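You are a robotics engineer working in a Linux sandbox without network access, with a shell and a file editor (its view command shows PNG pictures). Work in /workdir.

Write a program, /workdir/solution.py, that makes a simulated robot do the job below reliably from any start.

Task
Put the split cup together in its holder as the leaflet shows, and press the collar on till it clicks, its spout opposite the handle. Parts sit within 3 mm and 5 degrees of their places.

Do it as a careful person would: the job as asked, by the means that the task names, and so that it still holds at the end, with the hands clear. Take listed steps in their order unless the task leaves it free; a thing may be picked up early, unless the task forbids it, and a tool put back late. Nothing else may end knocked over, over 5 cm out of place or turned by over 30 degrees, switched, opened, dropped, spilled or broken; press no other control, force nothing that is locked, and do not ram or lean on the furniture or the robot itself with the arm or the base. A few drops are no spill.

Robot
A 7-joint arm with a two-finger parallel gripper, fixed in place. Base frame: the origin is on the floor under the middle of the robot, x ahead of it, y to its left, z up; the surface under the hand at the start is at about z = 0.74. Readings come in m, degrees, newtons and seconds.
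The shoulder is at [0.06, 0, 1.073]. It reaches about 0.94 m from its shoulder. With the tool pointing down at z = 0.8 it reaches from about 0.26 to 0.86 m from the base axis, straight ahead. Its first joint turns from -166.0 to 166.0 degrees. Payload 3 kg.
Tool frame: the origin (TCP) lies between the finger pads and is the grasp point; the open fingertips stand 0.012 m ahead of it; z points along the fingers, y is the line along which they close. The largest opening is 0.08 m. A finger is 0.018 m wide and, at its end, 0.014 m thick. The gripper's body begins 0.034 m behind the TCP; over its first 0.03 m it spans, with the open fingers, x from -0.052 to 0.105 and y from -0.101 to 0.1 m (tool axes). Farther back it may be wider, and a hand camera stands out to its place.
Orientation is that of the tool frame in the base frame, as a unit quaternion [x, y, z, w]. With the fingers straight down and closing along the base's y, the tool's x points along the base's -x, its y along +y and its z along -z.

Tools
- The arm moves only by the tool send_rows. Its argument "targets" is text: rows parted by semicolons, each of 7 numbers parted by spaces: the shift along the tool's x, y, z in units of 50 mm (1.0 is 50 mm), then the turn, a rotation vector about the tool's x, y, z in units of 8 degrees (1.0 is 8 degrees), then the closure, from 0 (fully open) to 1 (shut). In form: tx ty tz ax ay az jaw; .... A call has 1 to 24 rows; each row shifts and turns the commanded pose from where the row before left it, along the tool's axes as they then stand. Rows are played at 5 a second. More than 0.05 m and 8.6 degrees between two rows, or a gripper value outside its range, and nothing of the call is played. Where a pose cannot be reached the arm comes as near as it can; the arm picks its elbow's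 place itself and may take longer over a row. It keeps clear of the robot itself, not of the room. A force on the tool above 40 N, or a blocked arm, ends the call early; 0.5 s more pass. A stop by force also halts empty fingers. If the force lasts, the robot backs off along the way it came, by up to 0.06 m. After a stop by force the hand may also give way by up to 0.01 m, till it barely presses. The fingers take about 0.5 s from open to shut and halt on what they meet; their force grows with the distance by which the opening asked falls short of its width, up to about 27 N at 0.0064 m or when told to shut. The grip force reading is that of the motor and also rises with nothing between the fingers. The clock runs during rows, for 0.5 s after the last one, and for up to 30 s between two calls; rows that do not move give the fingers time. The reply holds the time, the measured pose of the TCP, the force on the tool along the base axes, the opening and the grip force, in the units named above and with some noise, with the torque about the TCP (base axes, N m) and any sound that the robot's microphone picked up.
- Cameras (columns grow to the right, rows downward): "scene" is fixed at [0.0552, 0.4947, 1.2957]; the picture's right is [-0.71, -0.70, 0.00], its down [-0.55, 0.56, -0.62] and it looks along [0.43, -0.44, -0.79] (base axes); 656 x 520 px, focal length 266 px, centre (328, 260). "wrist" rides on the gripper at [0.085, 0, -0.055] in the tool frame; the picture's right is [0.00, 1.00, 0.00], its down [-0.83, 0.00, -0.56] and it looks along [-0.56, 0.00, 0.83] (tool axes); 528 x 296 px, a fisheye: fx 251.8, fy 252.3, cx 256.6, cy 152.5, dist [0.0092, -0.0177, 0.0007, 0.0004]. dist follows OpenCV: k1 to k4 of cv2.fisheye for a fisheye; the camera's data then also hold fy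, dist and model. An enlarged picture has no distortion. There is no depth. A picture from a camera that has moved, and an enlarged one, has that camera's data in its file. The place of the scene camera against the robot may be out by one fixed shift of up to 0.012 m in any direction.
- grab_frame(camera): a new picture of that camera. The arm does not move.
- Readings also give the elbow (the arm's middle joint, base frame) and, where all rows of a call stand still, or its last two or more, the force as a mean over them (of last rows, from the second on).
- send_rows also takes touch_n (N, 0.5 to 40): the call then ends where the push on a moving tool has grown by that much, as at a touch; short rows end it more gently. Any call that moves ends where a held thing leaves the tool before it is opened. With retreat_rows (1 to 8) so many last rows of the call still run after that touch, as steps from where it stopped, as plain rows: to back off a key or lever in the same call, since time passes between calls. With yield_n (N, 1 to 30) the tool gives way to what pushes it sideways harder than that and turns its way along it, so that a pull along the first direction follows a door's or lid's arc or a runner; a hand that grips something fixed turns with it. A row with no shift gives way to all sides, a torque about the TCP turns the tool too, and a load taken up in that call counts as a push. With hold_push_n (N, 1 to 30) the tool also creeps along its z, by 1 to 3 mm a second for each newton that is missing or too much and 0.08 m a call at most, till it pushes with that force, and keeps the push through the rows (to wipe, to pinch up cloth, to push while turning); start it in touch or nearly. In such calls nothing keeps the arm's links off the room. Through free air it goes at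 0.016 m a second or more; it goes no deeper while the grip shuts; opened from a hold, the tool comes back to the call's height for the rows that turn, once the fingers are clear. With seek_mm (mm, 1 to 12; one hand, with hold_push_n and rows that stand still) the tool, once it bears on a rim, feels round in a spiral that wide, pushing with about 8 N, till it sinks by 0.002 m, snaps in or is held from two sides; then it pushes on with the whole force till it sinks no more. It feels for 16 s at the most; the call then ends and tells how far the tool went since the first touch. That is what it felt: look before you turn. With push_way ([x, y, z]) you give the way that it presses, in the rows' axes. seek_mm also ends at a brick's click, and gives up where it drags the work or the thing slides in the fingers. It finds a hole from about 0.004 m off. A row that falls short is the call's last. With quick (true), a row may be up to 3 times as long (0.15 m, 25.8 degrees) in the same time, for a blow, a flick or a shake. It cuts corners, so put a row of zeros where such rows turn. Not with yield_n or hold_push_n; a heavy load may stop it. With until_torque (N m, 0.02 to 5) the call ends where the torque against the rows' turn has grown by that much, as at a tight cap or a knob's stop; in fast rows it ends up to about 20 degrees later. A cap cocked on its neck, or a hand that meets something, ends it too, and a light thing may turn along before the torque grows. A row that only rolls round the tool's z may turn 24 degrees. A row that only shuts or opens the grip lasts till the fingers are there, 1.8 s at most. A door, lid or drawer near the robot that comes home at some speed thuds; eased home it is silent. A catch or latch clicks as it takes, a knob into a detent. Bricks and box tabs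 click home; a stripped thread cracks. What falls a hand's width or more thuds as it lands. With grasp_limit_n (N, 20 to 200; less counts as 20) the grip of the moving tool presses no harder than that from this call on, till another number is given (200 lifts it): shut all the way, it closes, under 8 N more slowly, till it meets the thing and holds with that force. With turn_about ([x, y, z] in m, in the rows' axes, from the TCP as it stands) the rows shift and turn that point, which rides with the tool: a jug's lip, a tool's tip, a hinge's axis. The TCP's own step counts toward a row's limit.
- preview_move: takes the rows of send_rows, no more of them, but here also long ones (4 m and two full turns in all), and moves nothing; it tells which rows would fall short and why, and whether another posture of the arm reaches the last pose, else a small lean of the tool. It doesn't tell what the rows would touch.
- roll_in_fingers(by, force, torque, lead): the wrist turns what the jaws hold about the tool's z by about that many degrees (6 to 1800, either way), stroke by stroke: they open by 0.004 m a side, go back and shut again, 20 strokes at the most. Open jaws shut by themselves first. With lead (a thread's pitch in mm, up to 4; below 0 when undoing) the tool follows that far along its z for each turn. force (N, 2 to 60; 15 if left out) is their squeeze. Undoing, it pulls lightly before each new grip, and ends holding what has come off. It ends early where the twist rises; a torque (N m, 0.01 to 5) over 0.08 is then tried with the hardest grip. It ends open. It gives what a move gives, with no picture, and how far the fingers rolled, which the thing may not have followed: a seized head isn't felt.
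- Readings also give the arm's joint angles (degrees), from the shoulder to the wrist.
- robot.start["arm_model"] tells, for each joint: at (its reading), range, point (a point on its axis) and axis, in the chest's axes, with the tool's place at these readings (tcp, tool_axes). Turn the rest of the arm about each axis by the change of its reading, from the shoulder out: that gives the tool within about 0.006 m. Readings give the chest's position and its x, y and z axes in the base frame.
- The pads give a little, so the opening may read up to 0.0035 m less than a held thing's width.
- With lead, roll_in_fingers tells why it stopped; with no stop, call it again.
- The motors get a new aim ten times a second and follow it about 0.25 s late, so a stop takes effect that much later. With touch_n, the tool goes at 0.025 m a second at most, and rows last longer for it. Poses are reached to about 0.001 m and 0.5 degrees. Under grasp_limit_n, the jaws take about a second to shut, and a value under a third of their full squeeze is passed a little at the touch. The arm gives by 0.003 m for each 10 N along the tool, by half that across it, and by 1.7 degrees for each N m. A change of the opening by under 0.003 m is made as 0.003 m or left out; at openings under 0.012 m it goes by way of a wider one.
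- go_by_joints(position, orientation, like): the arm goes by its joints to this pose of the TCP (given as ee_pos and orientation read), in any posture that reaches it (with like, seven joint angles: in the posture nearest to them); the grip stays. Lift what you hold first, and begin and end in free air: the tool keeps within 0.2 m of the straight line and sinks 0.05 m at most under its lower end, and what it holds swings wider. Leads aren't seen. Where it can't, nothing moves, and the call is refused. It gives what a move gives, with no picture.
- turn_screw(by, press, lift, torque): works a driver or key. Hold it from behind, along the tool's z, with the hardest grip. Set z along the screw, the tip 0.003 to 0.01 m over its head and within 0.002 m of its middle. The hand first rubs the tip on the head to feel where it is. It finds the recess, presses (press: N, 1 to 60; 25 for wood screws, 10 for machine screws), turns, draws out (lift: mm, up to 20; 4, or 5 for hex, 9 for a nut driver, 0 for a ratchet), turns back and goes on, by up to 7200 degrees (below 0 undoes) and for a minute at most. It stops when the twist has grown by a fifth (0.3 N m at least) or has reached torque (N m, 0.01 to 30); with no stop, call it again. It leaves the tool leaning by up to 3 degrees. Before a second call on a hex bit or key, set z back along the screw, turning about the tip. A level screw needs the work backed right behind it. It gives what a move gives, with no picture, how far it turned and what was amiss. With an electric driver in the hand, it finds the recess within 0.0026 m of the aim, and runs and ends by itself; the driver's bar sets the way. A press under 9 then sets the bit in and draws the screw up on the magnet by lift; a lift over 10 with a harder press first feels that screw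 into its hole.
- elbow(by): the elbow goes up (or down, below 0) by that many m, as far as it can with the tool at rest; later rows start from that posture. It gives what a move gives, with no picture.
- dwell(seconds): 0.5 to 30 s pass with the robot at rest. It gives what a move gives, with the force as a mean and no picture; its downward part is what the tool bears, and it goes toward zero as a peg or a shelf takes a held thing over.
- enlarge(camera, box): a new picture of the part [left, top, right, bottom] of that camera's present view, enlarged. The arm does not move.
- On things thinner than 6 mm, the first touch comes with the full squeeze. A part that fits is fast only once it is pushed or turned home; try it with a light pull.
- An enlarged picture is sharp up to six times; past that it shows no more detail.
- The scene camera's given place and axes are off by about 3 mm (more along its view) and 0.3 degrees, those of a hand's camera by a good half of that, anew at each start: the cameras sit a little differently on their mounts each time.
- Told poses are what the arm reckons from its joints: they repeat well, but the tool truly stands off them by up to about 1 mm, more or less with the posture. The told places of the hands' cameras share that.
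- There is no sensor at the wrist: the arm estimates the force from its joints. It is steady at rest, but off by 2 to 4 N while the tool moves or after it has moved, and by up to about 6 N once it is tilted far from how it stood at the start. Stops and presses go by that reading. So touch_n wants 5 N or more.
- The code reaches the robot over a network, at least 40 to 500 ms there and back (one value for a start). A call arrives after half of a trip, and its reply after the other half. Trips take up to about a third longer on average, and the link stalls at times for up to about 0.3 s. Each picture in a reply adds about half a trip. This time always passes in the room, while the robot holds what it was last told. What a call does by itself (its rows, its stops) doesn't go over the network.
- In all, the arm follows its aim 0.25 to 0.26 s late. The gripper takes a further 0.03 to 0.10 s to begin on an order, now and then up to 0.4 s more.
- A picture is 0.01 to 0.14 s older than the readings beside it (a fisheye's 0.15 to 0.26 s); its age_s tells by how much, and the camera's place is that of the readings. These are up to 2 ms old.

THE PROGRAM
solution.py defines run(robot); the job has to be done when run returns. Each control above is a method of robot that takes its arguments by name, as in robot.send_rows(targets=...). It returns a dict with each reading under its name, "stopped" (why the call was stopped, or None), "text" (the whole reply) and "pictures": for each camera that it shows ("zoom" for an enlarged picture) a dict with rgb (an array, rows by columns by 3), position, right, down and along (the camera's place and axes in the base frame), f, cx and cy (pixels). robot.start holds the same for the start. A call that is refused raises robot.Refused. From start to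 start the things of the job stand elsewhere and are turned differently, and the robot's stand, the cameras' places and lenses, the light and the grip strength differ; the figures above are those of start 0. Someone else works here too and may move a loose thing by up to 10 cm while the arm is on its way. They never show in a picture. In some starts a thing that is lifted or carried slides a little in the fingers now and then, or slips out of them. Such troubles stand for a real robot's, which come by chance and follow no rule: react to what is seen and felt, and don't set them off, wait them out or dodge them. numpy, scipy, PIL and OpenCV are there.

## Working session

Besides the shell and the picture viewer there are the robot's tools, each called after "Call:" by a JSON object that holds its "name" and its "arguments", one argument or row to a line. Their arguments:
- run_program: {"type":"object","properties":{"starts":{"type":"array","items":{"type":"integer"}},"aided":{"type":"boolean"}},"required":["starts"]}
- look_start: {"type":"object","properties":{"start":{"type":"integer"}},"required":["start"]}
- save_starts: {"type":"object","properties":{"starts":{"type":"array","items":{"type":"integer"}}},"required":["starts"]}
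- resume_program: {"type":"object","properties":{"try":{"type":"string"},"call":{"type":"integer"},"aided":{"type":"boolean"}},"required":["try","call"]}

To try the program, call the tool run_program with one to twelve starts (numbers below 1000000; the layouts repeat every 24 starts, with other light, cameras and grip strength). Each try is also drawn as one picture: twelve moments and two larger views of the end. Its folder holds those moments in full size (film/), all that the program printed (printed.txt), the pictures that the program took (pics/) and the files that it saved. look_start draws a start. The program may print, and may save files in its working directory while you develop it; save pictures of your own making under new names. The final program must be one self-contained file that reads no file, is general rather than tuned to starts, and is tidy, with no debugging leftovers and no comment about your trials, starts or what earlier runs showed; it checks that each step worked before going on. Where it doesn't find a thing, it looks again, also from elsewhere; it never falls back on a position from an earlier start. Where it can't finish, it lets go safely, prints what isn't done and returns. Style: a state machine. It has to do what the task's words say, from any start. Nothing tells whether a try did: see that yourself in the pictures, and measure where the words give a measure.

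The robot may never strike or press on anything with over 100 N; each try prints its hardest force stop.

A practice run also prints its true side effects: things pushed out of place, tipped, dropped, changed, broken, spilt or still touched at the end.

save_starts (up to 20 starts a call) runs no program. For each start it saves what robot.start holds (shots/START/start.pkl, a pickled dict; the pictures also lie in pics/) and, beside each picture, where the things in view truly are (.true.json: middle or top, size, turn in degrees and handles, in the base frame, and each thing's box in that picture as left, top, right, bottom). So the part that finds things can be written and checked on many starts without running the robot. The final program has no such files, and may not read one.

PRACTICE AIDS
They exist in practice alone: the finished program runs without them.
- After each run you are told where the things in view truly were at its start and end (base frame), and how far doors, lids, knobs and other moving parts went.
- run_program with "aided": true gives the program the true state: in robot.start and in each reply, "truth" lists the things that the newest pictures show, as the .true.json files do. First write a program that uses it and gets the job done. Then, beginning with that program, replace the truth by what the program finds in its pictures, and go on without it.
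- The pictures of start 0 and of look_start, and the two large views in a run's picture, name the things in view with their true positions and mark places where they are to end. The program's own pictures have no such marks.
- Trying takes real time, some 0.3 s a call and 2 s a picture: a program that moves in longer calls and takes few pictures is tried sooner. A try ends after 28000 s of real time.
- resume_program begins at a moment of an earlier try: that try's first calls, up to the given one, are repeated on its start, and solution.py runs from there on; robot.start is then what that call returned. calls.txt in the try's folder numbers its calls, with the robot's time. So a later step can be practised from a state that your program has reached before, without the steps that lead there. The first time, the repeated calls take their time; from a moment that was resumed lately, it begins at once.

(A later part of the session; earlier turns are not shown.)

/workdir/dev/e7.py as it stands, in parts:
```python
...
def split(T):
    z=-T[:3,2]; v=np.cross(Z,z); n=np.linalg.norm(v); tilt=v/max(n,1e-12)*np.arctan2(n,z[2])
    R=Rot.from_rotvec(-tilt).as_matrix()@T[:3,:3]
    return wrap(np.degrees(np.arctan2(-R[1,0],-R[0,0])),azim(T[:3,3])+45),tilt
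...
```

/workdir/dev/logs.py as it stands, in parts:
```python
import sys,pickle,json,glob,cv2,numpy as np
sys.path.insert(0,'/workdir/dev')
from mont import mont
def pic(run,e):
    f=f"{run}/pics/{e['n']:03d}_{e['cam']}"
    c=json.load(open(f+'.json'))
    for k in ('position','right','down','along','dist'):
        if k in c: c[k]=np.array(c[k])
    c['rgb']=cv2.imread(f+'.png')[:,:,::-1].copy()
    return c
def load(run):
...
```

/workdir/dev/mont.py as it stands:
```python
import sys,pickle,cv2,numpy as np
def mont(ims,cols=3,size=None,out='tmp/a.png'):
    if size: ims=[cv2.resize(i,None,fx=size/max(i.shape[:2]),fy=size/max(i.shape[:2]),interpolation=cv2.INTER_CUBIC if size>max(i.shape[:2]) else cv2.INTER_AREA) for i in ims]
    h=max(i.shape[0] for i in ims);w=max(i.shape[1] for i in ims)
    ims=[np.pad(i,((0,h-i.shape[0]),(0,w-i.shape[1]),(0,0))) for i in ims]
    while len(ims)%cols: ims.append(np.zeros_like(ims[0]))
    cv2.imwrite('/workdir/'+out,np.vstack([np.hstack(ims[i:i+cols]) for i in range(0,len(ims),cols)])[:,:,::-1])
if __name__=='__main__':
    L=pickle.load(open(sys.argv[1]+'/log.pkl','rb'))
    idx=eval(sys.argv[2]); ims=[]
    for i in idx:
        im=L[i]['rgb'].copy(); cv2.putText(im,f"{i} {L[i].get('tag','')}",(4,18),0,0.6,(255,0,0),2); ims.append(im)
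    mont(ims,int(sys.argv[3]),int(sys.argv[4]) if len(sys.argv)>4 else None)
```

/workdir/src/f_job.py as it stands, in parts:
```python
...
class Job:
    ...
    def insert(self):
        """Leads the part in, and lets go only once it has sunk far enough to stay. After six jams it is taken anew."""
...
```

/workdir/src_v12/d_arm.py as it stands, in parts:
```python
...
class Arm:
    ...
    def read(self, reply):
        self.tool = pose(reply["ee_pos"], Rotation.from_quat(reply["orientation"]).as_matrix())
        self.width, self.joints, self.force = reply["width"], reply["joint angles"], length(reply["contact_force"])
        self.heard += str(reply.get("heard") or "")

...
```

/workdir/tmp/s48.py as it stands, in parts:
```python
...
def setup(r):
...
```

```bash
cd /workdir && cat src/d_arm.py src/e_parts.py
```

```text
# ---------------------------------------------------------------- the arm

SHOULDER = np.array([0.06, 0.0, 1.073])
CAMERA_MOUNT = np.array([0.085, 0.0, -0.055])
FINGERS_DOWN = np.diag([-1.0, 1.0, -1.0])
EASY_YAWS = (-97, 178)
FULL_OPENING = 0.08
FINGERTIP = 0.012


def azimuth(point):
    """The yaw at which a point lies from the shoulder."""
    return bearing(point - SHOULDER)


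def downward(position, yaw):
    """The tool with its fingers straight down and its camera looking along a yaw."""
    return pose(position, turn(z=yaw) @ FINGERS_DOWN)


def yaw_and_tilt(tool):
    """The tool's yaw, counted within the wrist's range, and its tilt as a rotation vector."""
    back = -tool[:3, 2]
    axis = np.cross(UP, back)
    tilt = axis / max(length(axis), 1e-9) * angle_between(UP, back)
    return wrap(bearing(-turn(*-tilt) @ tool[:3, 0]), azimuth(tool[:3, 3]) + 45), tilt


def tilt_of(tool):
    return angle_between(tool[:3, 2], -UP)


def awkwardness(tool):
    """By how much the tool's yaw lies outside the range that the wrist takes with ease."""
    yaw = yaw_and_tilt(tool)[0] - azimuth(tool[:3, 3])
    return abs(yaw - np.clip(yaw, *EASY_YAWS))


def spare_reach(tool):
    """How far the wrist stays short of the stretched arm's length."""
    flange = tool[:3, 3] - 0.2104 * tool[:3, 2] - SHOULDER
    along = flange @ tool[:3, 2]
    return 0.7193 - np.hypot(along, length(flange - along * tool[:3, 2]) - 0.088)


def wrist_bend(tool):
    """The angle between forearm and fingers with the elbow up. Where there is none left, the arm twists itself."""
    outward = heading(azimuth(tool[:3, 3]))
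    wrist = tool[:3, 3] - 0.2104 * tool[:3, 2] - 0.088 * outward - SHOULDER
    fold = np.arccos(min((0.393 ** 2 + length(wrist) ** 2 - 0.327 ** 2) / (2 * 0.393 * length(wrist)), 1))
    return angle_between(wrist, -UP) - 12 - np.degrees(fold + np.arctan2(tool[:3, 2] @ outward, -tool[2, 2]))


def strain(tool):
    """What speaks against a pose of the tool for the arm's sake."""
    spare = spare_reach(tool)
    return awkwardness(tool) / 5 + max(12 - wrist_bend(tool), 0) / 5 + max(0.01 - spare, 0) * 100 - spare


def within_reach(tool, pivot=None, stroke=0.0):
    """The tool, leaned outward about a pivot just so far that the arm reaches it and a stroke beyond."""
    pivot = tool[:3, 3] if pivot is None else pivot
    for lean in np.arange(0, 40, 0.25):
        leaned = turned_about(tool, turn(*heading(azimuth(pivot) - 90) * lean), pivot)
        if spare_reach(advanced(leaned, stroke)) > 0.004:
            break
    return leaned


def advanced(tool, by):
    """The tool moved along its fingers."""
    return shifted(tool, by * tool[:3, 2])


def at_height(tool, z):
    return shifted(tool, (z - tool[2, 3]) * UP)


def path_between(start, target, step):
    """Poses along a straight line, with the wrist turning the way that keeps it within its range."""
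    ends = np.array([np.r_[tool[:3, 3], np.hstack(yaw_and_tilt(tool))] for tool in (start, target)])
    way = ends[1] - ends[0]
    count = int(max(length(way[:3]) / step, (abs(way[3]) + length(way[4:])) / 7)) + 1
    return [turned_about(downward(row[:3], row[3]), turn(*row[4:]), row[:3])
            for row in np.linspace(*ends, count + 1)[1:]]


class Mishap(Exception):
    """A move ended early: the arm was blocked or fell short, or what it held left the fingers."""


class Arm:
    """Moves the tool to poses of the base frame, and takes pictures with the wrist camera."""

    def __init__(self, robot):
        self.robot, self.heard = robot, ""
        self.read(robot.start)
        self.aim, self.opening, self.mount, self.fell_short = self.tool, FULL_OPENING, CAMERA_MOUNT, False
        self.white = white_of(robot.start["pictures"]["wrist"])
        self.first_view, self.first_tool = View(robot.start["pictures"]["wrist"], self.white), self.tool

    def read(self, reply):
        self.tool = pose(reply["ee_pos"], Rotation.from_quat(reply["orientation"]).as_matrix())
        self.width, self.joints, self.force = reply["width"], reply["joint angles"], length(reply["contact_force"])
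        self.heard += str(reply.get("heard") or "")

    def rows(self, poses):
        """The text of the rows that lead from the last aim through these poses."""
        steps = [change_between(before, after) for before, after in zip([self.aim, *poses], poses)]
        rows = [[*step[:3] / 50, *step[3:] / 8, 1 - self.opening / FULL_OPENING] for step in steps]
        return "; ".join(" ".join(f"{x:.5f}" for x in row) for row in rows)

    def play(self, poses, touch=None):
        """Plays a row for each pose. Tells whether a touch of the given force ended them."""
        guard = {"touch_n": touch} if touch else {}
        for first in range(0, len(poses), 24):
            batch = poses[first:first + 24]
            reply = self.robot.send_rows(targets=self.rows(batch), **guard)
            self.read(reply)
            self.fell_short = not reply["stopped"] and length(change_between(batch[-1], self.tool)) > 20
            stopped = "fell short" if self.fell_short else reply["stopped"] or ""
            self.aim = self.tool if stopped else batch[-1]
            if "as much as was asked" in stopped:
                return True
            if stopped:
                raise Mishap(stopped)
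        return False

    def go(self, target, step=0.03, touch=None, pressing=False):
        """Moves straight to a pose and stands still. Tells whether a touch ended the move."""
        target = within_reach(target)
        touched = self.play([*path_between(self.aim, target, step), target], touch)
        if not touched and not pressing:
            # Rows are steps from the last aim, so what is known of that aim is kept true to the readings.
            miss = change_between(self.aim, self.tool)
            self.aim = moved(self.aim, miss * (0.4 if length(miss[:3]) < 1.5 else 1))
        return touched

    def draw_along(self, by, push):
        """Moves sideways and all the while presses down on what the fingertips touch."""
        poses = [shifted(self.aim, by * share) for share in np.linspace(0, 1, 24)]
        self.read(self.robot.send_rows(targets=self.rows(poses), hold_push_n=push))
        self.aim = self.tool

    def can_go(self, *targets):
        """Whether the arm would reach these poses, one after the other."""
        return "fall short" not in self.robot.preview_move(targets=self.rows(targets))["text"]

    def unwind(self, target):
        """Takes the posture in which the arm stands in one upright plane at a pose, if there is a way to it."""
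        position, orientation = target[:3, 3], Rotation.from_matrix(target[:3, :3]).as_quat()
        ahead = azimuth(position)
        plane = [ahead, -10, 0, 130, 0, 60, ahead - yaw_and_tilt(target)[0]]
        with suppress(self.robot.Refused):
            self.read(self.robot.go_by_joints(position=position.tolist(), orientation=orientation.tolist(), like=plane))
            self.aim = self.tool

    def lift_elbow(self):
        """Takes the elbow as high as it goes with the tool at rest."""
        with suppress(self.robot.Refused):
            self.read(self.robot.elbow(by=0.3))

    def rise(self, z):
        if self.aim[2, 3] < z - 0.005:
            self.go(at_height(self.aim, z))

    def get_clear(self, z):
        """Rises to a height. An arm that has come up against the robot's own body is freed by its joints."""
        with suppress(Mishap):
            self.rise(z)
        here = self.tool[:3, 3]
        if self.fell_short or here[2] < z - 0.01:
            distance, side = np.clip(length((here - SHOULDER)[:2]), 0.42, 0.72), np.clip(azimuth(here), -105, 105)
            free = downward(SHOULDER + distance * heading(side), yaw_and_tilt(self.tool)[0])
            self.unwind(at_height(free, max(here[2], z + 0.05)))

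    def travel(self, target):
        """Goes to a pose by way of a height at which the hand is clear of the work."""
        self.rise(min(target[2, 3], RIM_Z + 0.08))
        self.go(target)

    def set_opening(self, opening):
        self.opening = opening
        self.play([self.aim] * 2)

    def picture(self, points=None, margin=0.0):
        """The wrist camera's whole picture, or the enlarged part of it that holds the points and a margin."""
        if points is None:
            return self.robot.grab_frame(camera="wrist")["pictures"]["wrist"]
        points = place(self.first_tool @ inverse(self.tool), points)
        pixels, border = self.first_view.project(points), margin * self.first_view.scale(points.mean(0))
        size = np.array(self.first_view.size[::-1])
        low = np.clip(pixels.min(0) - border, 0, size - 40)
        high = np.clip(pixels.max(0) + border, low + 40, size)
        return self.robot.enlarge(camera="wrist", box=[int(x) for x in (*low, *high)])["pictures"]["zoom"]

    def look(self, solids=None, frame=None, margin=0.01):
        """A view of everything, or a close one of solids that stand at a pose."""
        picture = self.picture() if solids is None else self.picture(place(frame, np.vstack(solids)), margin)
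        return View(picture, self.white, place(self.tool, self.mount)).without(finger_shape(self.width), self.tool)


# ---------------------------------------------------------------- the parts

MISSING, ENTERED, SEATED = "missing", "entered", "seated"
HOVER_Z = RIM_Z + 0.05


@dataclass
class Grip:
    """A way to hold a part."""
    pose: np.ndarray        # of the tool, in the part's frame
    width: float            # of the part there
    opening: float          # of the fingers around it
    drawback: float = 0.0

    def squeezed(self, hold):
        """A part's pose in the tool once the fingers have centred it and laid its faces flat to their own."""
        faces = hold @ self.pose
        twist = turn(*np.degrees(np.cross(faces[:3, 1], (0, 1, 0))))
        return shifted(turned_about(hold, twist, faces[:3, 3]), np.array([0, -faces[1, 3], 0]))


@dataclass
class Plan:
    """How a part is to be moved: where it is, the grip on it, and where it goes."""
    stand: np.ndarray
    grip: Grip
    goal: np.ndarray

    @property
    def take(self):
        """The tool's pose as it takes the part."""
        return self.stand @ self.grip.pose

    @property
    def put(self):
        """The tool's pose as it lets go."""
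        return self.goal @ self.grip.pose

    @property
    def tool(self):
        """The pose for taking the part, leaned where the arm needs that."""
        return within_reach(self.take)

    @property
    def hover(self):
        """From where the part gets a last close look."""
        return downward((*self.tool[:2, 3], HOVER_Z), yaw_and_tilt(self.tool)[0])


class Part:
    """A part of the cup. Its seat is a pose in the cup's frame."""
    name: str
    colour: tuple
    shape: list
    held_shape: list        # what shows of it in its colour between the fingers
    least_area: float       # of its patch in a picture,
    least_stray_area: float  # and of one that is worth a close look after a slip
    rest: Rest              # as it is laid out
    grips: list             # by which it can be fitted
    seat: np.ndarray
    height: float
    least_overlap: float    # with the fingers, for it to be carried on
    mouth: np.ndarray       # the point of it that enters first
    travel: float           # from entering to its seat
    least_depth: float      # before it may be let go
    play: float             # with which it enters
    grip_spread: tuple      # of its pose: as it is gripped,
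    held_spread: tuple      # as it is carried,
    slid_spread: tuple      # and after sliding in the fingers
    lookalikes: list        # turns about its middle that change its look but little
    alike = (0,)            # yaws that leave it the same
    twists = (0,)           # yaws by which it may slide round in the fingers
    astray = False          # whether it may lie anyhow, after a slip

    def sight(self, view, expected=None):
        """The best sighting of the part as it is laid out, or None; of two alike, the one near where it is expected."""
        def distance(sighting):
            return 0 if expected is None else length((sighting.middle - expected)[:2])

        def merit(sighting):
            return sighting.score - 4 * np.clip(distance(sighting), 0.015, 0.06)

        def best_from(seeds):
            rough = [sighting for seed in seeds for sighting in match(view, self.colour, self.rest, seed)[:3]]
            return [refined([view], self.colour, self.rest, sighting.pose)
                    for sighting in sorted(rough, key=merit)[-6:] if sighting.score > 0.2]

        found = best_from(patches(view, self.colour, self.least_area))
        again = ([max(found, key=merit).middle] if found else []) + ([] if expected is None else [expected])
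        found += best_from(map(view.project, again))
        if found and expected is not None:
            best, nearest = max(found, key=merit), min(found, key=distance)
            guesses = self.close_guesses(best.pose) + self.close_guesses(nearest.pose)
            found = [refined([view], self.colour, rest, guess) for rest, guess in guesses]
        return max(found, key=merit, default=None)

    def close_guesses(self, rough):
        """What a rough pose may turn out to be from close above."""
        return [(self.rest, rough)]

    def sight_anyhow(self, views, spot, likely=()):
        """The best sighting of the part near a spot, however it lies; some poses may be more likely than others."""
        anyhow = replace(self.rest, shape=self.shape, spread=(8, 8, 8, 15, 15, 15))

        def merit(sighting):
            return sum(sighting.score + refined([view], self.colour, anyhow, sighting.pose).score for view in views)

        def best_of(guesses):
            return max((refined(views, self.colour, anyhow, guess) for guess in guesses), key=merit)

        likely = sorted(likely, key=lambda one: sum(agreement(view, self.shape, self.colour, one) for view in views))
        found = best_of(tumbled_poses(views, self.shape, self.colour, spot)[:24:3] + likely[-8:])
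        middle = pose(middle_of(self.shape))
        found = best_of([found.pose @ middle @ pose(rotation=flip) @ inverse(middle) for flip in self.lookalikes])
        tidy = refined(views, self.colour, self.rest, self.rest.at(found.middle, bearing(found.pose[:3, 0])))
        return tidy if tidy.score > found.score - 0.05 else found

    def rescues(self, stand, cup, spot):
        """Plans that take the part from where it has fallen to a bare spot or onto the cup, nearer to being fitted."""
        raise NotImplementedError

    def marks(self):
        """Points on the part that the hand has to stay clear of."""
        return np.vstack(self.shape)

    def deepest(self, hold):
        """How far the part is led in while it is held."""
        return self.travel + 2 * MM

    def fit_held(self, view, guess, spread, reach):
        """The part's pose between the fingers, and how well the picture bears it out."""
        return fit([view], self.held_shape, self.colour, guess, spread, reach)

    def settled(self, hold, grip):
        """A measured hold, put right where the fingers fix it better than a picture does."""
        return hold

    def overlap(self, hold):
        """How far the fingers reach down the part."""
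        return self.height - place(inverse(hold), (0, 0, FINGERTIP))[2]

    def seating(self, view, cup, felt=False):
        """Whether the part is missing, has entered or is seated, by a picture and by whether it was felt to be home."""
        raise NotImplementedError


class Divider(Part):
    """A plate that stands in the slotted block, and slides down one of the cup's five slots."""
    height, least_overlap = 58 * MM, 8 * MM
    mouth, travel, least_depth, play = np.zeros(3), 58 * MM, 8 * MM, 0.6 * MM
    least_area, least_stray_area, alike = 1.2e-4, 2.4e-4, (0, 180)
    grips = [Grip(downward((0, 0, z * MM), 180), 3 * MM, 12 * MM, risk) for z, risk in ((40, 0), (48, 0.5), (53, 2.5))]
    lookalikes = [turn(), turn(y=180)]
    grip_spread, held_spread, slid_spread = (2, 1, .05, 2, .1, 1), (.05, 1, .5, 1, .05, 1), (.05, 1, 5, 1, .05, 1)

    def __init__(self, kind, colour, size, slot):
        self.name, self.colour, self.size, self.shape = f"{kind} divider", colour, size, divider_shape(size)
        self.seat = pose((0, slot * 17 * MM, -58 * MM))
        self.top = box((-size / 2, size / 2), (-1.5, 1.5), (58,))
        self.held_shape = [self.top, box((size / 2,), (-1.5, 1.5), (3, 58))]
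        above_block = [box((-size / 2, size / 2), (-1.5, 1.5), (16, 58))]
        self.rest = Rest(above_block, np.eye(3), BLOCK_Z, range(0, 180, 3), (5, 5, 0.1, 1.5, 0.1, 8))

    def close_guesses(self, rough):
        return [(replace(self.rest, shape=shape), spun(rough, yaw) @ pose((x * MM, 0, 0)))
                for shape in (self.shape, self.held_shape) for yaw in self.alike for x in (0, -6, 6)]

    def fallen_into(self, cup):
        """Poses in which it tends to come to rest in the cup."""
        rests = [Rest(self.shape, turn(y=-slope) @ turn(x=90), CUP_FLOOR_Z) for slope in (40, 80)]
        aslant = [rest.at(cup[:3, 3] + aside * MM * heading(yaw), yaw)
                  for rest, aside, yaw in itertools.product(rests, (0, 6, 14), range(0, 360, 10))]
        wedges = np.random.default_rng(0).uniform((-20, -38, -20, -20, -25, 0), (20, 38, 20, 20, 25, 180), (1200, 6))
        centred = pose(-middle_of(self.shape))
        return aslant + [cup @ pose(np.array(middle) * MM, turn(z=yaw) @ turn(x=lean) @ turn(y=roll)) @ centred
                         for *middle, yaw, lean, roll in wedges]

    def edge_grips(self):
        """Grips across the plate's height, square to one face or aslant at an end; and lengthwise, if it is short."""
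        face = pose(middle_of(self.shape), turn(x=-90))
        spots = [(x, 0, 10.5) for x in (0, -20, 20)] + [(end * (self.size / 2 - 3), end * 40, 6) for end in (1, -1)]
        for (x, swing, back), yaw in itertools.product(spots, (0, 180)):
            tool = face @ pose((x * MM, 0, 0), turn(y=swing)) @ downward(back * MM * UP, yaw)
            yield Grip(tool, 58 * MM, 70 * MM, abs(x) / 40 + abs(swing) / 20)
        for y, yaw in itertools.product((0, -14, 14), (90, 270)) if (self.size + 10) * MM < FULL_OPENING else []:
            yield Grip(face @ downward(np.array([0, y, 10.5]) * MM, yaw), self.size * MM, FULL_OPENING, 1 + abs(y) / 40)

    def face_grips(self):
        """Grips on the plate's faces, all round its border."""
        half = self.size / 2
        borders = ((0, 29, half), (90, half, 29), (180, 29, half), (270, half, 29))
        for (side, reach, span), along, lean in itertools.product(borders, (-1, 0, 1), (-30, 0, 30)):
            tip = pose(np.array([along * (span - 12), 0, reach - 13]) * MM, turn(y=lean))
            tool = pose(middle_of(self.shape), turn(y=side)) @ tip @ downward(FINGERTIP * UP, 0)
            yield Grip(tool, 3 * MM, 13 * MM, 1 + abs(along) / 4)

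    def levelled(self, stand):
        """A pose that is nearly flat, made quite so: fingers that lean at all would miss one of the thin edges."""
        middle, normal = place(stand, middle_of(self.shape)), stand[:3, 1] * np.sign(stand[2, 1])
        if abs(stand[2, 1]) < np.cos(np.radians(6)):
            return stand
        flat = turned_about(stand, turn(*np.degrees(np.cross(normal, UP))), middle)
        return shifted(flat, max(TABLE_Z + 1.5 * MM - middle[2], 0) * UP)

    @staticmethod
    def raised(flat):
        """The pose to which it is scooped up from lying flat on the cup."""
        return shifted(flat @ pose(rotation=turn(x=-52)), 6 * MM * UP)

    def rescues(self, stand, cup, spot):
        """Taken by its edges it goes flat onto the cup, jutting out; taken by its faces it is tipped onto the table."""
        def scooping(flat):
            return min(strain(spun(self.raised(flat), yaw) @ self.grips[1].pose) for yaw in self.alike)

        on_cup = min((cup @ pose((17 * heading(side) + 1.5 * UP) * MM, turn(z=side + 90) @ turn(x=90))
                      for side in (45, -45)), key=scooping)
        for face in (spun(self.levelled(stand), yaw) for yaw in self.alike):
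            for grip in self.edge_grips():
                yield Plan(face, grip, on_cup)
            for grip in self.face_grips():
                tipped = turn(x=25) @ FINGERS_DOWN @ grip.pose[:3, :3].T
                yield Plan(face, grip, Rest(self.shape, tipped, TABLE_Z).at(spot, azimuth(spot)))

    def marks(self):
        half = self.size / 2
        return np.array([(x, 0, z) for x in np.linspace(-half, half, 11) for z in np.linspace(0, 58, 7)]) * MM

    def shelter(self, stand, point):
        """A solid and its pose: the room over the block that the standing plate shuts off from a point."""
        behind = -np.sign(place(inverse(stand), point)[1])
        return [box((-self.size / 2, self.size / 2), (-41.5, 41.5), (16, 58))], stand @ pose((0, behind * 40 * MM, 0))

    def deepest(self, hold):
        return self.height - self.overlap(hold) - 2 * MM

    def fit_held(self, view, guess, spread, reach):
        """Its long edges look alike wherever it is held, so its colour also has to end at its lower corner."""
        found, support = super().fit_held(view, guess, spread, reach)
        within, beyond = (view.draw([box((self.size / 2,), (-1, 1), zs)], found)[0] for zs in ((4.5, 8), (-2, 1.5)))
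        return found, (2 * support + view.share(self.colour, within) - view.share(self.colour, beyond)) / 3

    def settled(self, hold, grip):
        return grip.squeezed(hold)

    def seating(self, view, cup, felt=False):
        millimetre, inside = view.scale(cup[:3, 3]) * MM, view.draw(CUP_BODY, cup)[0]
        frames = [shifted(cup @ self.seat, rise * MM * UP) for rise in range(0, 50, 2)]
        tops = [view.draw([self.top], frame)[0] for frame in frames]
        bodies = [grown(view.draw(self.shape, frame)[0], round(1.5 * millimetre)) for frame in frames]
        bands = [inside * (grown(top, round(5 * millimetre)) > body) for top, body in zip(tops, bodies)]
        in_slot = [view.share(self.colour, top) > 0.25 and view.share(self.colour, band) < 0.12
                   for top, band in zip(tops, bands)]
        may_jut = max(view.share(self.colour, top > bodies[0]) for top in tops[2:]) > 0.15
        if in_slot[0] and (felt or not may_jut):
            return SEATED
        return ENTERED if any(in_slot) and not felt else MISSING


class Handle(Part):
    """Its key slides down the slot on the outside of the cup."""
    name, colour, least_area, least_stray_area = "handle", PURPLE, 3e-4, 1.2e-4
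    shape = held_shape = HANDLE_SHAPE
    rest = Rest(shape, np.eye(3), TABLE_Z)
    lookalikes = [turn(), turn(z=180)]
    seat = pose((77.15 * MM, 0, -41.5 * MM))
    height, least_overlap = 32 * MM, 7 * MM
    mouth, travel, least_depth, play = np.array([-21.25 * MM, 0, 0]), 33 * MM, 8 * MM, 0.3 * MM
    grips = [Grip(downward((1 * MM, 0, z * MM), yaw), 13.6 * MM, 32 * MM, (z - 20) / 10 + (180 - yaw) / 500)
             for z in (20, 28, 36) for yaw in (180, 0)]
    grip_spread, held_spread, slid_spread = (2, .5, .05, 1, .1, 1), (.1, .3, .2, .3, .1, .3), (.5, .5, 5, 1, 1, 1)

    def rescues(self, stand, cup, spot):
        """It is taken across any of its sides and left on its feet, else on its side, else just turned round."""
        sides = [((0, 0, 22), turn(z=90), 45.5), ((14, 0, 22), turn(), 13.6), ((0, 0, 26), turn(), 13.6),
                 ((17.5, 0, 16), turn(x=90), 31.7), ((-17, 0, 16), turn(x=90), 32)]
        swings = np.arange(0, 360, 22.5)
        # Let go at a slant, it drops the rest of the way onto its feet or its side.
        aims = [(turn(x=roll), 0) for roll in (0, 12, -12)] + [(turn(y=25), 1), (turn(y=-25), 1)]
        aims += [(turn(x=roll), 5) for roll in (90, -90, 105, -105, 120, -120)] + [(stand[:3, :3], 10)]
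        for (point, across, width), swing, yaw, back in itertools.product(sides, swings, (0, 180), (0, 9)):
            tool = pose(np.array(point) * MM, across @ turn(y=swing)) @ downward(back * MM * UP, yaw)
            for rotation, drawback in aims if tilt_of(stand @ tool) < 50 else []:
                tilt = tilt_of(pose(rotation=rotation) @ tool)
                grip = Grip(tool, width * MM, (width + 16) * MM, drawback + tilt / 40 + back / 18)
                for way in range(0, 360, 30) if tilt < 58 else []:
                    goal = Rest(self.shape, rotation, TABLE_Z).at(spot, way)
                    if length(change_between(stand, goal)[3:]) > 55:
                        yield Plan(stand, grip, goal)

    def on_cup(self, view, cup):
        """Its pose in the slot, and how well the picture bears it out."""
        guesses = [shifted(cup @ self.seat, rise * MM * UP) for rise in (0, 10, 20)]
        return best_fit(view, self.shape[2:], self.colour, guesses, (.5, 2, 5, 1, 1, 2))

    def seating(self, view, cup, felt=False):
        return MISSING if self.on_cup(view, cup)[1] < 0.5 else SEATED if felt else ENTERED


class Collar(Part):
    """It goes over the rim with its tab over the handle's slot, which puts its spout opposite the handle."""
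    name, colour, least_area, least_stray_area = "collar", PURPLE, 1e-3, 2e-3
    shape = held_shape = COLLAR_SHAPE
    rest = Rest(shape, np.eye(3), TABLE_Z)
    lookalikes = [turn(z=yaw) @ turn(x=flip) for yaw in range(0, 360, 20) for flip in (0, 180)]
    twists = (0, -3, 3, -6, 6, -9, 9)
    seat = pose((0, 0, -7.5 * MM))
    height, least_overlap = 23.7 * MM, 7.5 * MM
    mouth, travel, least_depth, play = np.zeros(3), 7.5 * MM, 4 * MM, 0.4 * MM
    grips = [Grip(downward((55.25 * heading(angle) + 24.7 * UP) * MM, angle + side), 3 * MM, 16 * MM)
             for angle in range(-140, 141, 10) for side in (90, -90)]
    grip_spread, held_spread, slid_spread = (2, 2, .5, 2, 2, 2), (1, 1, 1, 1.5, 1.5, 1.5), (2, 2, 5, 3, 3, 2)

    def rescues(self, stand, cup, spot):
        return [Plan(stand, grip, self.rest.at(spot, bearing(stand[:3, 0]))) for grip in self.grips]

    def on_cup(self, view, cup, yaws=(0,)):
        """Its pose on the rim, near one of these yaws, and how well the picture bears it out."""
        guesses = [spun(cup @ self.seat, yaw) for yaw in yaws]
        return best_fit(view, self.shape, self.colour, guesses, (1, 1, 2, 2, 2, 3), 4)

    def seating(self, view, cup, felt=False):
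        found, support = self.on_cup(view, cup)
        miss = change_between(cup @ self.seat, found)
        in_place = support > 0.6 and length(miss[:3]) < 3 and length(miss[3:5]) < 4
        return MISSING if not in_place else SEATED if felt else ENTERED


def parts_in_order():
    """The parts in the order of the leaflet."""
    return [Divider("long", RED, 99, 0), Divider("medium", TEAL, 92, 1), Divider("medium", TEAL, 92, -1),
            Divider("short", YELLOW, 69, 2), Divider("short", YELLOW, 69, -2), Handle(), Collar()]
```

```bash
cd /workdir && python3 - <<'P'
import sys; sys.path.insert(0,'/workdir/dev')
from logs import *
r='runs/124_start68'
L=load(r); I=[]
for e in L:
    if e['cam']=='wrist' and e['n']<400:
        im=cv2.resize(pic(r,e)['rgb'],None,fx=2,fy=2,interpolation=cv2.INTER_CUBIC)[0:500,200:900].copy()
        cv2.putText(im,f"{e['n']} {e['tag'][:8]} t{e['time']:.0f}",(4,22),0,0.8,(255,0,0),2); I.append(im)
print(len(I))
mont(I,4,420)
P
```

```text
12
```

View /workdir/tmp/a.png

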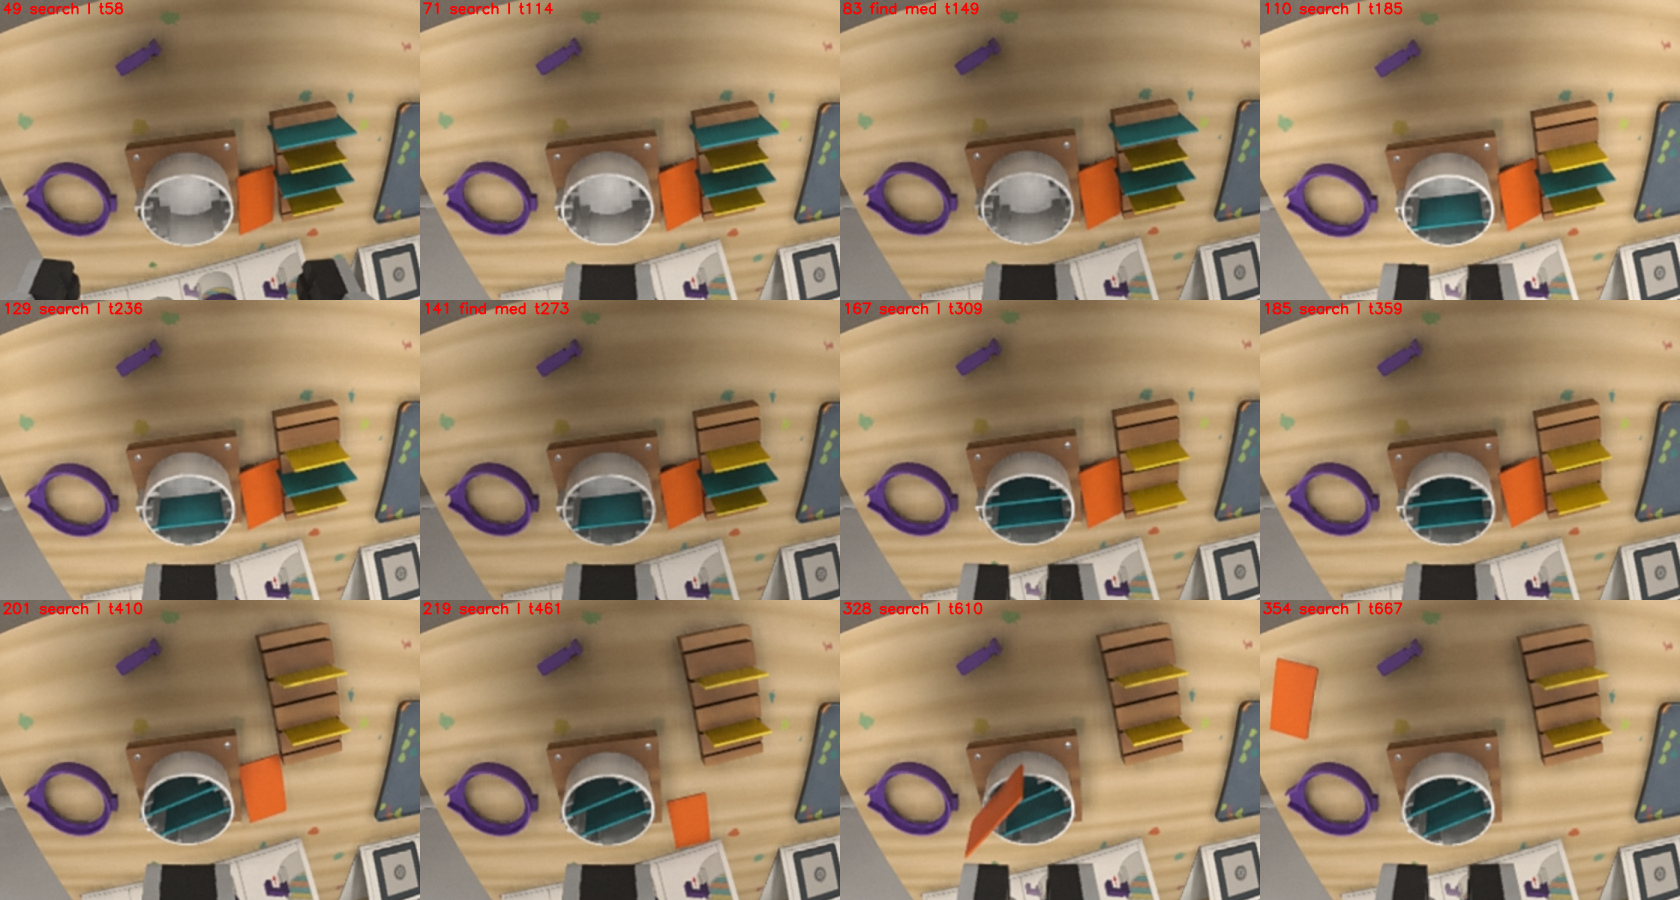

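```bash
cd /workdir && cat tmp/s48.py | cut -c1-260; cat dev/logs.py | cut -c1-240; grep -n -A3 'HOLDER_SHAPE\b *=\|BLOCK_SHAPE *=\|BLOCK_Z *=\|TABLE_Z *=' src/*.py | cut -c1-200; sed -n 1,40p runs/124_start68/calls.txt | cut -c1-200
```

```text
# offline viewer for hemmed-in cases: builds from logs; usage s48.py [build] [indices]
import os,types,time
exec(open('/workdir/tmp/s41.py').read().split("def one")[0])
F='tmp/hemmed3.pkl'
def setup(r):
    run,T=r['run'],r['T']; j=Job.__new__(Job); P=parts_in_order(); j.arm=types.SimpleNamespace(tool=pose(T[-1]['p'],T[-1]['R']))
    j.todo,j.done=[P[i] for i in r['todo']],[P[i] for i in range(7) if i not in r['todo']]
    j.cup=r['cup']; j.turn_to_next(); j.leaflet=r['leaflet']; j.slot=r['slot']
    over=getview(run,T[0]).without(j.leaflet,pose()); mid=j.cup[:3,3]
    spot=r['spot'] if 'spot' in r else j.stray_spots(over)[0]; r['spot']=spot
    views=[getview(run,e) for e in T[1:]]; views=[v.without(CUP_BODY,j.cup) if (spot-mid)[:2]@(v.origin-mid)[:2]<0 else v for v in views]
    if 'pose' not in r:
        s=j.part.sight_anyhow(views,spot); r['pose'],r['score']=s.pose,s.score
    j.sighting=Sighting(replace(j.part.rest,shape=j.part.shape),r['pose'],r['score'])
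    return j,over,views
def slot_of(run):
    m=re.findall(r'approach \w+ divider.*\n   sight \S+ \S+ \[(\S+), (\S+), \S+\] (\S+)',open(run+'/out.txt').read())[0]
    return pose((float(m[0])/1e3,float(m[1])/1e3,.746),turn(z=float(m[2])))
def new(c):
    run,nth,todo=c; run='runs/'+run; L=load(run)
    i=[i for i,e in enumerate(L) if e['tag'].startswith('search') and e['cam']=='wrist'][nth]; T=L[i:i+4]
    e=[e for e in L if e['tag'].startswith('survey')][-1]
    r=dict(run=run,T=T,todo=todo,cup=T[0]['cup'],leaflet=spot_leaflet(getview(run,e),T[0]['cup'][:3,3]),slot=slot_of(run)); setup(r); return r
def one(r):
    j,over,views=setup(r); run,T,part=r['run'],r['T'],j.part
    j.around=A=j.surroundings(over,views); j.reachable=lambda p:True
    nxt=j.size_up().__name__
    face=place(j.sighting.pose,part.marks()); plans=part.rescues(j.sighting.pose,j.cup,A.bare_spot())
    tool,shift=A.way_out(face,plans,[],[])
    im=cv2.resize(pic(run,T[0])['rgb'],None,fx=2,fy=2,interpolation=cv2.INTER_CUBIC)
    def poly(pts,c):
        h=cv2.convexHull((over.project(pts)*2+.5).astype(np.int32)); cv2.polylines(im,[h],True,c,1,cv2.LINE_AA)
    for solids,f in A.kerbs[:2]: poly(place(f,solids[0][solids[0][:,2]==solids[0][:,2].max()]),(0,0,255))
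    poly(face,(255,255,255)); poly(face+shift,(255,0,0)); cv2.circle(im,tuple((over.project(tool[:3,3]+.012*tool[:3,2])*2).astype(int)),4,(255,0,255),-1)
    if nxt=='salvage':
        for f in both_sides(box((-9,9),(j.plan.grip.opening*500,j.plan.grip.opening*500+14),(12,))): poly(place(j.plan.take,f),(0,255,0))
    im=im[60:500,330:900].copy(); cv2.putText(im,'%s %s room %.0f shove %.0f lee %.0f k%d'%(run[5:],nxt,1e3*A.room(j.plan),1e3*A.shove(face,shift),1e3*A.leeway(tool,shift),len(A.kerbs)),(4,16),0,.55,(255,0,0),2)
    return im
if __name__=='__main__':
    if sys.argv[1:2]==['add']:
        R=pickle.load(open(F,'rb')) if os.path.exists(F) else []
        if not R:
            for r in pickle.load(open('tmp/hemmed2.pkl','rb')):
                r['todo']=[2,5,6] if r['run'].endswith('483') and r['k']==4 else list(range(r['k'],7)); r['slot']=slot_of(r['run']); R.append(r)
        with Pool() as p: R+=p.map(new,eval(sys.argv[2]),1)
        pickle.dump(R,open(F,'wb')); print([(i,r['run'][5:],round(r['score'],2)) for i,r in enumerate(R)]); sys.exit()
    R=pickle.load(open(F,'rb')); sel=[R[int(i)] for i in sys.argv[1:]] or R
    with Pool() as p: I=p.map(one,sel,1)
    mont(I,4,440)
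import sys,pickle,json,glob,cv2,numpy as np
sys.path.insert(0,'/workdir/dev')
from mont import mont
def pic(run,e):
    f=f"{run}/pics/{e['n']:03d}_{e['cam']}"
    c=json.load(open(f+'.json'))
    for k in ('position','right','down','along','dist'):
        if k in c: c[k]=np.array(c[k])
    c['rgb']=cv2.imread(f+'.png')[:,:,::-1].copy()
    return c
def load(run):
    L=pickle.load(open(run+'/log.pkl','rb'))
    files=sorted(glob.glob(run+'/pics/*.png'),key=lambda f:int(f.split('/')[-1].split('_')[0]))
    files=[f for f in files if not f.split('/')[-1].startswith('000')]
    if len(files)==len(L)+1: files=files[1:]
    if len(files)==len(L):
        for e,f in zip(L,files): e['n']=int(f.split('/')[-1].split('_')[0])
    else: print('count mismatch',run,len(files),len(L))
    return L
if __name__=='__main__':
    ims=[]
    for spec in sys.argv[3:]:
        run,tags=spec.split(':'); L=load(run)
        for tag in tags.split(','):
            k=0
            if '#' in tag: tag,k=tag.split('#'); k=int(k)
            e=[e for e in L if e['tag'].startswith(tag)][k]
            im=pic(run,e)['rgb']; cv2.putText(im,f"{run[-7:]} {e['tag']}",(4,18),0,0.6,(255,0,0),2); ims.append(im)
    mont(ims,int(sys.argv[1]),int(sys.argv[2]))
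src/a_geometry.py:141:HOLDER_SHAPE = [box(np.linspace(-68, 68, 15), np.linspace(-68, 68, 15), (-68, -50))]
src/a_geometry.py-142-
src/a_geometry.py-143-# The slotted block's frame lies in the middle of its foot, x along its slots.
src/a_geometry.py:144:BLOCK_SHAPE = [box(range(-40, 41, 10), range(-80, 81, 10), (0, 22))]
src/a_geometry.py-145-
src/a_geometry.py-146-# The leaflet's frame lies in its foot, x along it and z up the sheet; it is drawn wider, as its ends may be hidden.
src/a_geometry.py-147-LEAFLET_SHAPE = [box((x, x + 20), (0,), range(30, 300, 5)) for x in range(-320, 320, 20)]
--
src/c_find.py:5:TABLE_Z = 0.74
src/c_find.py-6-RIM_Z = TABLE_Z + 0.068
src/c_find.py-7-CUP_FLOOR_Z = TABLE_Z + 0.009
src/c_find.py-8-HOLDER_Z = TABLE_Z + 0.018
src/c_find.py:9:BLOCK_Z = TABLE_Z + 0.022
src/c_find.py-10-
src/c_find.py-11-
src/c_find.py-12-def spot_cup(view):
1 0.6 s preview_move
2 3.7 s send_rows
3 4.7 s go_by_joints
4 4.8 s grab_frame
5 5.9 s send_rows
6 5.9 s grab_frame
7 6.0 s grab_frame
8 8.2 s send_rows
9 8.2 s enlarge
10 11.7 s send_rows
11 11.8 s enlarge
12 17.2 s send_rows
13 18.4 s send_rows
14 18.5 s enlarge
15 19.8 s send_rows
16 19.9 s enlarge
17 23.8 s send_rows
18 23.8 s grab_frame
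19 27.2 s send_rows
20 27.3 s enlarge
21 29.7 s send_rows
22 33.0 s send_rows
23 34.2 s send_rows
24 34.2 s enlarge
25 35.9 s send_rows
26 37.2 s send_rows
27 37.3 s enlarge
28 42.7 s send_rows
29 43.6 s send_rows
30 43.7 s enlarge
31 44.7 s send_rows
32 45.7 s send_rows
33 45.7 s enlarge
34 49.6 s send_rows
35 49.7 s grab_frame
36 53.8 s send_rows
37 53.8 s enlarge
38 57.7 s send_rows
39 57.7 s grab_frame
40 61.1 s send_rows
```

```bash
cd /workdir && cat src/c_find.py; diff src_v12/f_job.py src/f_job.py
```

```text
# ---------------------------------------------------------------- finding the cup

TABLE_Z = 0.74
RIM_Z = TABLE_Z + 0.068
CUP_FLOOR_Z = TABLE_Z + 0.009
HOLDER_Z = TABLE_Z + 0.018
BLOCK_Z = TABLE_Z + 0.022


def spot_cup(view):
    """The middle of a grey disc of the cup's size in a brown holder, where the arm can work; or None."""
    cell = 0.004
    xs, ys = np.meshgrid(np.arange(-0.9, 1.0, cell), np.arange(-0.95, 0.95, cell))
    radii = np.hypot(*np.meshgrid(*[np.arange(-18, 19) * cell] * 2))
    disc, band = radii < 0.050, (radii > 0.057) & (radii < 0.067)

    def mean_over(area, colour, z):
        pixels = view.project(np.dstack([xs, ys, np.full_like(xs, z)]))
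        level = sample(view.likeness(colour), pixels) * view.shows(pixels)
        return cv2.filter2D(level, -1, area / area.sum())

    rim = mean_over(disc, GREY, RIM_Z) - mean_over(band, GREY, RIM_Z)
    workable = (abs(np.hypot(xs, ys) - 0.65) < 0.35) & (xs > -0.4 * abs(ys))
    score = workable * rim * np.minimum(mean_over(band, BROWN, HOLDER_Z) / 0.3, 1)
    best = np.unravel_index(np.argmax(score), score.shape)
    return np.array([xs[best], ys[best], RIM_Z]) if score[best] > 0.3 else None


def spot_leaflet(view, middle):
    """The leaflet as solids in the base frame: it leans back from where the table behind the cup ends at paper."""
    behind = pose((*middle[:2], TABLE_Z), turn(z=bearing(middle) - 90))
    ys, xs = np.meshgrid(np.arange(0.06, 0.33, 0.003), np.arange(-0.28, 0.28, 0.01))
    pixels = view.project(place(behind, np.dstack([xs, ys, 0 * xs])))
    shown = view.without(CUP_BODY, pose(middle)).shows(pixels)
    wood, paper = (cv2.blur(sample(view.likeness(colour), pixels) * shown, (4, 1)) for colour in (BARE_WOOD, GREY))
    edges = np.minimum(wood[:, :-6], paper[:, 6:])
    clear = edges.max(1) > 0.6
    if clear.sum() < 12:
        return []
    slope, offset = siegelslopes(ys[0, 3 + edges[clear].argmax(1)], xs[clear, 0])
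    foot = behind @ pose((0, offset, 0), turn(z=bearing((1, slope))) @ turn(x=-30))
    return [place(foot, strip) for strip in LEAFLET_SHAPE]


def fit_rim(view, cup, reach=4.0, rise=1.0):
    """The cup's pose with its place measured anew, and how much of the rim bears that out."""
    return fit([view], CUP_RIM, None, cup, (reach, reach, rise, 0.1, 0.1, 0.01), reach)


def spot_slot(views, middle):
    """The cup's yaw, roughly: the side on which something grey stands out from its body."""
    clear = [(view, grown(view.draw(CUP_BODY, pose(middle))[0], 3) == 0) for view in views]

    def greyness(yaw):
        masks = [(view, free & (view.draw(SLOT_BLOCK, pose(middle, turn(z=yaw)))[0] > 0)) for view, free in clear]
        return sum((view.likeness(GREY)[mask] - 0.6).sum() for view, mask in masks)

    return max(range(0, 360, 3), key=greyness)


def fit_slot(view, cup, doubt):
    """The cup's pose with its yaw measured on the handle's slot, and how much of the slot bears that out."""
    guesses = [spun(cup, yaw) for yaw in range(-doubt, doubt + 1)]
    turned, support = best_fit(view, SLOT_FACES, None, guesses, (0.1, 0.05, 0.1, 0.01, 0.01, 2), 1.0)
    return pose(cup[:3, 3], turn(z=bearing(turned[:3, 0]))), support


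# ---------------------------------------------------------------- finding loose parts

@dataclass(eq=False)
class Rest:
    """A way for a part to stand or lie: what shows of it, how it is turned, and the height it rests on."""
    shape: list
    rotation: np.ndarray
    level: float
    yaws: range = range(0, 360, 10)
    spread: tuple = (5, 5, 0.6, 0.3, 0.3, 8)

    def at(self, spot, yaw):
        """The part's pose when the middle of what shows of it lies over a spot."""
        rotation = turn(z=yaw) @ self.rotation
        corners = np.vstack(self.shape) @ rotation.T
        middle = rotation @ middle_of(self.shape)
        return pose([spot[0] - middle[0], spot[1] - middle[1], self.level - corners[:, 2].min()], rotation)


@dataclass
class Sighting:
    """A pose in which a part was seen, and how well the pictures bear it out, from 0 to 1."""
    rest: Rest
    pose: np.ndarray
    score: float

    @property
    def middle(self):
        return place(self.pose, middle_of(self.rest.shape))

    @property
    def upright(self):
        """The pose without the lean that a slot allows: fingers that lean would wedge the part in it."""
        return turned_about(self.pose, turn(z=bearing(self.pose[:3, 0])) @ self.pose[:3, :3].T, self.middle)


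def middle_of(solids):
    corners = np.vstack(solids)
    return (corners.min(0) + corners.max(0)) / 2


def patches(view, colour, least_area, least_wood=0.0):
    """The middles (pixels) of the patches of a colour that aren't printed on white paper, with some table around."""
    coloured = np.uint8((view.likeness(colour) > 0.5) & ~view.hidden)
    count, labels, stats, middles = cv2.connectedComponentsWithStats(coloured)
    for label in range(1, count):
        spot = view.on_level(middles[label], TABLE_Z + 0.02)
        if spot is None or stats[label, cv2.CC_STAT_AREA] < least_area * view.scale(spot) ** 2:
            continue
        mask = np.uint8(labels == label)
        near, far = ((grown(mask, by) > grown(mask, 3)) & ~view.hidden for by in (6, 20))
        if view.share(GREY, near) < 0.6 and view.share(BARE_WOOD, far) >= least_wood:
            yield middles[label]


def match(view, colour, rest, pixel):
    """Poses near a pixel in which a part fits the colour there, the best first."""
    height = place(rest.at((0, 0), 0), middle_of(rest.shape))[2]
    spot = view.on_level(pixel, height)
    if spot is None:
        return []
    slack = int(0.035 * view.scale(spot))
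    level = np.pad(view.likeness(colour), slack)
    found = []
    for yaw in rest.yaws:
        weights = stencil(view, rest.shape, rest.at(spot, yaw))
        left, top, wide, high = cv2.boundingRect(np.uint8(weights != 0))
        if not wide:
            continue
        scores = cv2.matchTemplate(level[top:top + high + 2 * slack, left:left + wide + 2 * slack],
                                   weights[top:top + high, left:left + wide], cv2.TM_CCORR)
        _, score, _, where = cv2.minMaxLoc(scores)
        there = view.on_level(pixel + np.array(where) - slack, height)
        if there is not None:
            found.append(Sighting(rest, rest.at(there, yaw), score))
    return sorted(found, key=lambda sighting: -sighting.score)


def tumbled_poses(views, solids, colour, spot):
    """Poses near a spot, however turned, in which solids cover much of their colour and little else; the best first."""
    random = np.random.default_rng(int(views[0].rgb.sum()))
    middle = middle_of(solids)
    owners = [solids[number] for number in np.linspace(0, len(solids) - 1, 60).round().astype(int)]
    points = np.array([random.dirichlet(np.full(len(solid), 1.5 / len(solid))) @ solid for solid in owners]) - middle
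    levels = [cv2.GaussianBlur(view.likeness(colour) * ~view.hidden, (0, 0), MM * view.scale(spot)) for view in views]

    def merit(guesses):
        clouds = guesses[:, None, :3] + points @ Rotation.from_rotvec(guesses[:, 3:]).as_matrix().transpose(0, 2, 1)
        fills, areas = [], []
        for view, level in zip(views, levels):
            pixels = view.project(clouds)
            scatter = pixels - pixels.mean(1, keepdims=True)
            fills.append(sample(level, pixels) * (clouds[..., 2] > TABLE_Z - 3 * MM))
            areas.append(np.sqrt(abs(np.linalg.det(scatter.transpose(0, 2, 1) @ scatter))))
        return (np.mean(fills, 0) ** 2).mean(1) * np.mean(np.mean(fills, 2) * areas, 0) ** 0.5

    guesses = np.c_[spot + random.normal(0, 0.02, (2500, 3)), Rotation.random(2500, random).as_rotvec()]
    scores = merit(guesses)
    for stride in np.geomspace(1, 0.1, 240):
        trials = guesses + stride * random.normal(0, np.repeat([0.008, 0.25], 3), guesses.shape)
        trial_scores = merit(trials)
        better = trial_scores > scores
        guesses[better], scores[better] = trials[better], trial_scores[better]
        keep = np.argsort(-scores)[:max(int(0.97 * len(scores)), 40)]
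        guesses, scores = guesses[keep], scores[keep]
    return [pose(guess[:3], turn(*np.degrees(guess[3:]))) @ pose(-middle) for guess in guesses]


def refined(views, colour, rest, guess):
    """A sighting fitted to pictures, scored by its colour and its outline alike."""
    frame, support = fit(views, rest.shape, colour, guess, rest.spread)
    filling = np.mean([agreement(view, rest.shape, colour, frame) for view in views])
    return Sighting(rest, frame, (support + filling) / 2)


def spot_block(view, slot):
    """The pose of the slotted block, from where one of its five slots was last seen; or None."""
    rest = Rest(BLOCK_SHAPE, np.eye(3), TABLE_Z, spread=(8, 8, 0.1, 0.1, 0.1, 8))
    guesses = [rest.at(place(slot, (0, aside * MM, 0)), bearing(slot[:3, 0])) for aside in range(-64, 65, 32)]
    views = [view.without_colours(RED, TEAL, YELLOW)]
    best = max((refined(views, BLOCK_WOOD, rest, guess) for guess in guesses), key=lambda sighting: sighting.score)
    return best.pose if best.score > 0.6 else None
101,102c101,102
<             within, over = (high - abs(local))[..., :2].min(-1).clip(0), local[..., 2] - high[2]
<             inside = within * (local[..., 2] > low[2] - 8 * MM) * (over < -2 * MM)
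---
>             within, over = (high - abs(local))[..., :2].min(-1), local[..., 2] - high[2]
>             inside = within.clip(0) * (local[..., 2] > low[2] - 8 * MM) * (over < -2 * MM)
105c105,107
<                 depths.append(length(by) * ((within > 0) & (abs(over - 5 * MM) < 7 * MM)).any(1).mean())
---
>                 # The block may come along by friction alone, and then the part never gets off it.
>                 riding = ((within > -4 * MM) & (abs(over - 4 * MM) < 8 * MM)).any(1)
>                 depths.append(length(by) * (riding.mean() + riding[0]) / 2)
125c127
<                     + 40 * length(tool[:3, 3] - self.middle) + 60 * tool[2, 3] + tilt_of(tool) / 20
---
>                     + 40 * length(tool[:3, 3] - self.middle) + 250 * tool[2, 3] + tilt_of(tool) / 20
132c134
<                  for tip in (self.middle + face[::4]) / 2 for yaw in range(0, 360, 20) for lean in (0, 12)]
---
>                  for tip in 0.25 * self.middle + 0.75 * face[::2] for yaw in range(0, 360, 20) for lean in (0, 12)]
```

```bash
cd /workdir && cp tmp/hemmed3.pkl tmp/hemmed3.bak && cat > tmp/s49.py <<'P'
exec(open('/workdir/tmp/s48.py').read().split("if __name__")[0])
R=pickle.load(open(F,'rb'))
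base=[r for r in R if r['run'].endswith('121_start68')][0]
run='runs/124_start68'; L=load(run)
idx=[i for i,e in enumerate(L) if e['tag'].startswith('search') and e['cam']=='wrist']
def mk(a):
    nth,todo=a; i=idx[nth]; T=L[i:i+4]
    r=dict(run=run,T=T,todo=todo,cup=T[0]['cup'],leaflet=base['leaflet'],slot=base['slot']); setup(r); return r
if __name__=='__main__':
    print(len(R),[i for i,r in enumerate(R) if r['run'].endswith('start68')])
    with Pool() as p: N=p.map(mk,[(0,list(range(7))),(1,list(range(7))),(2,[0,2,3,4,5,6]),(4,[0,3,4,5,6]),(5,[0,3,4,5,6]),(6,[0,3,4,5,6])],1)
    R+=N; pickle.dump(R,open(F,'wb')); print(len(R))
P
python3 tmp/s49.py && time python3 tmp/s48.py 36 37 38 39 40 41
```

```text
36 [32, 33]
42
real	0m57.247s
user	1m51.537s
sys	0m0.180s
```

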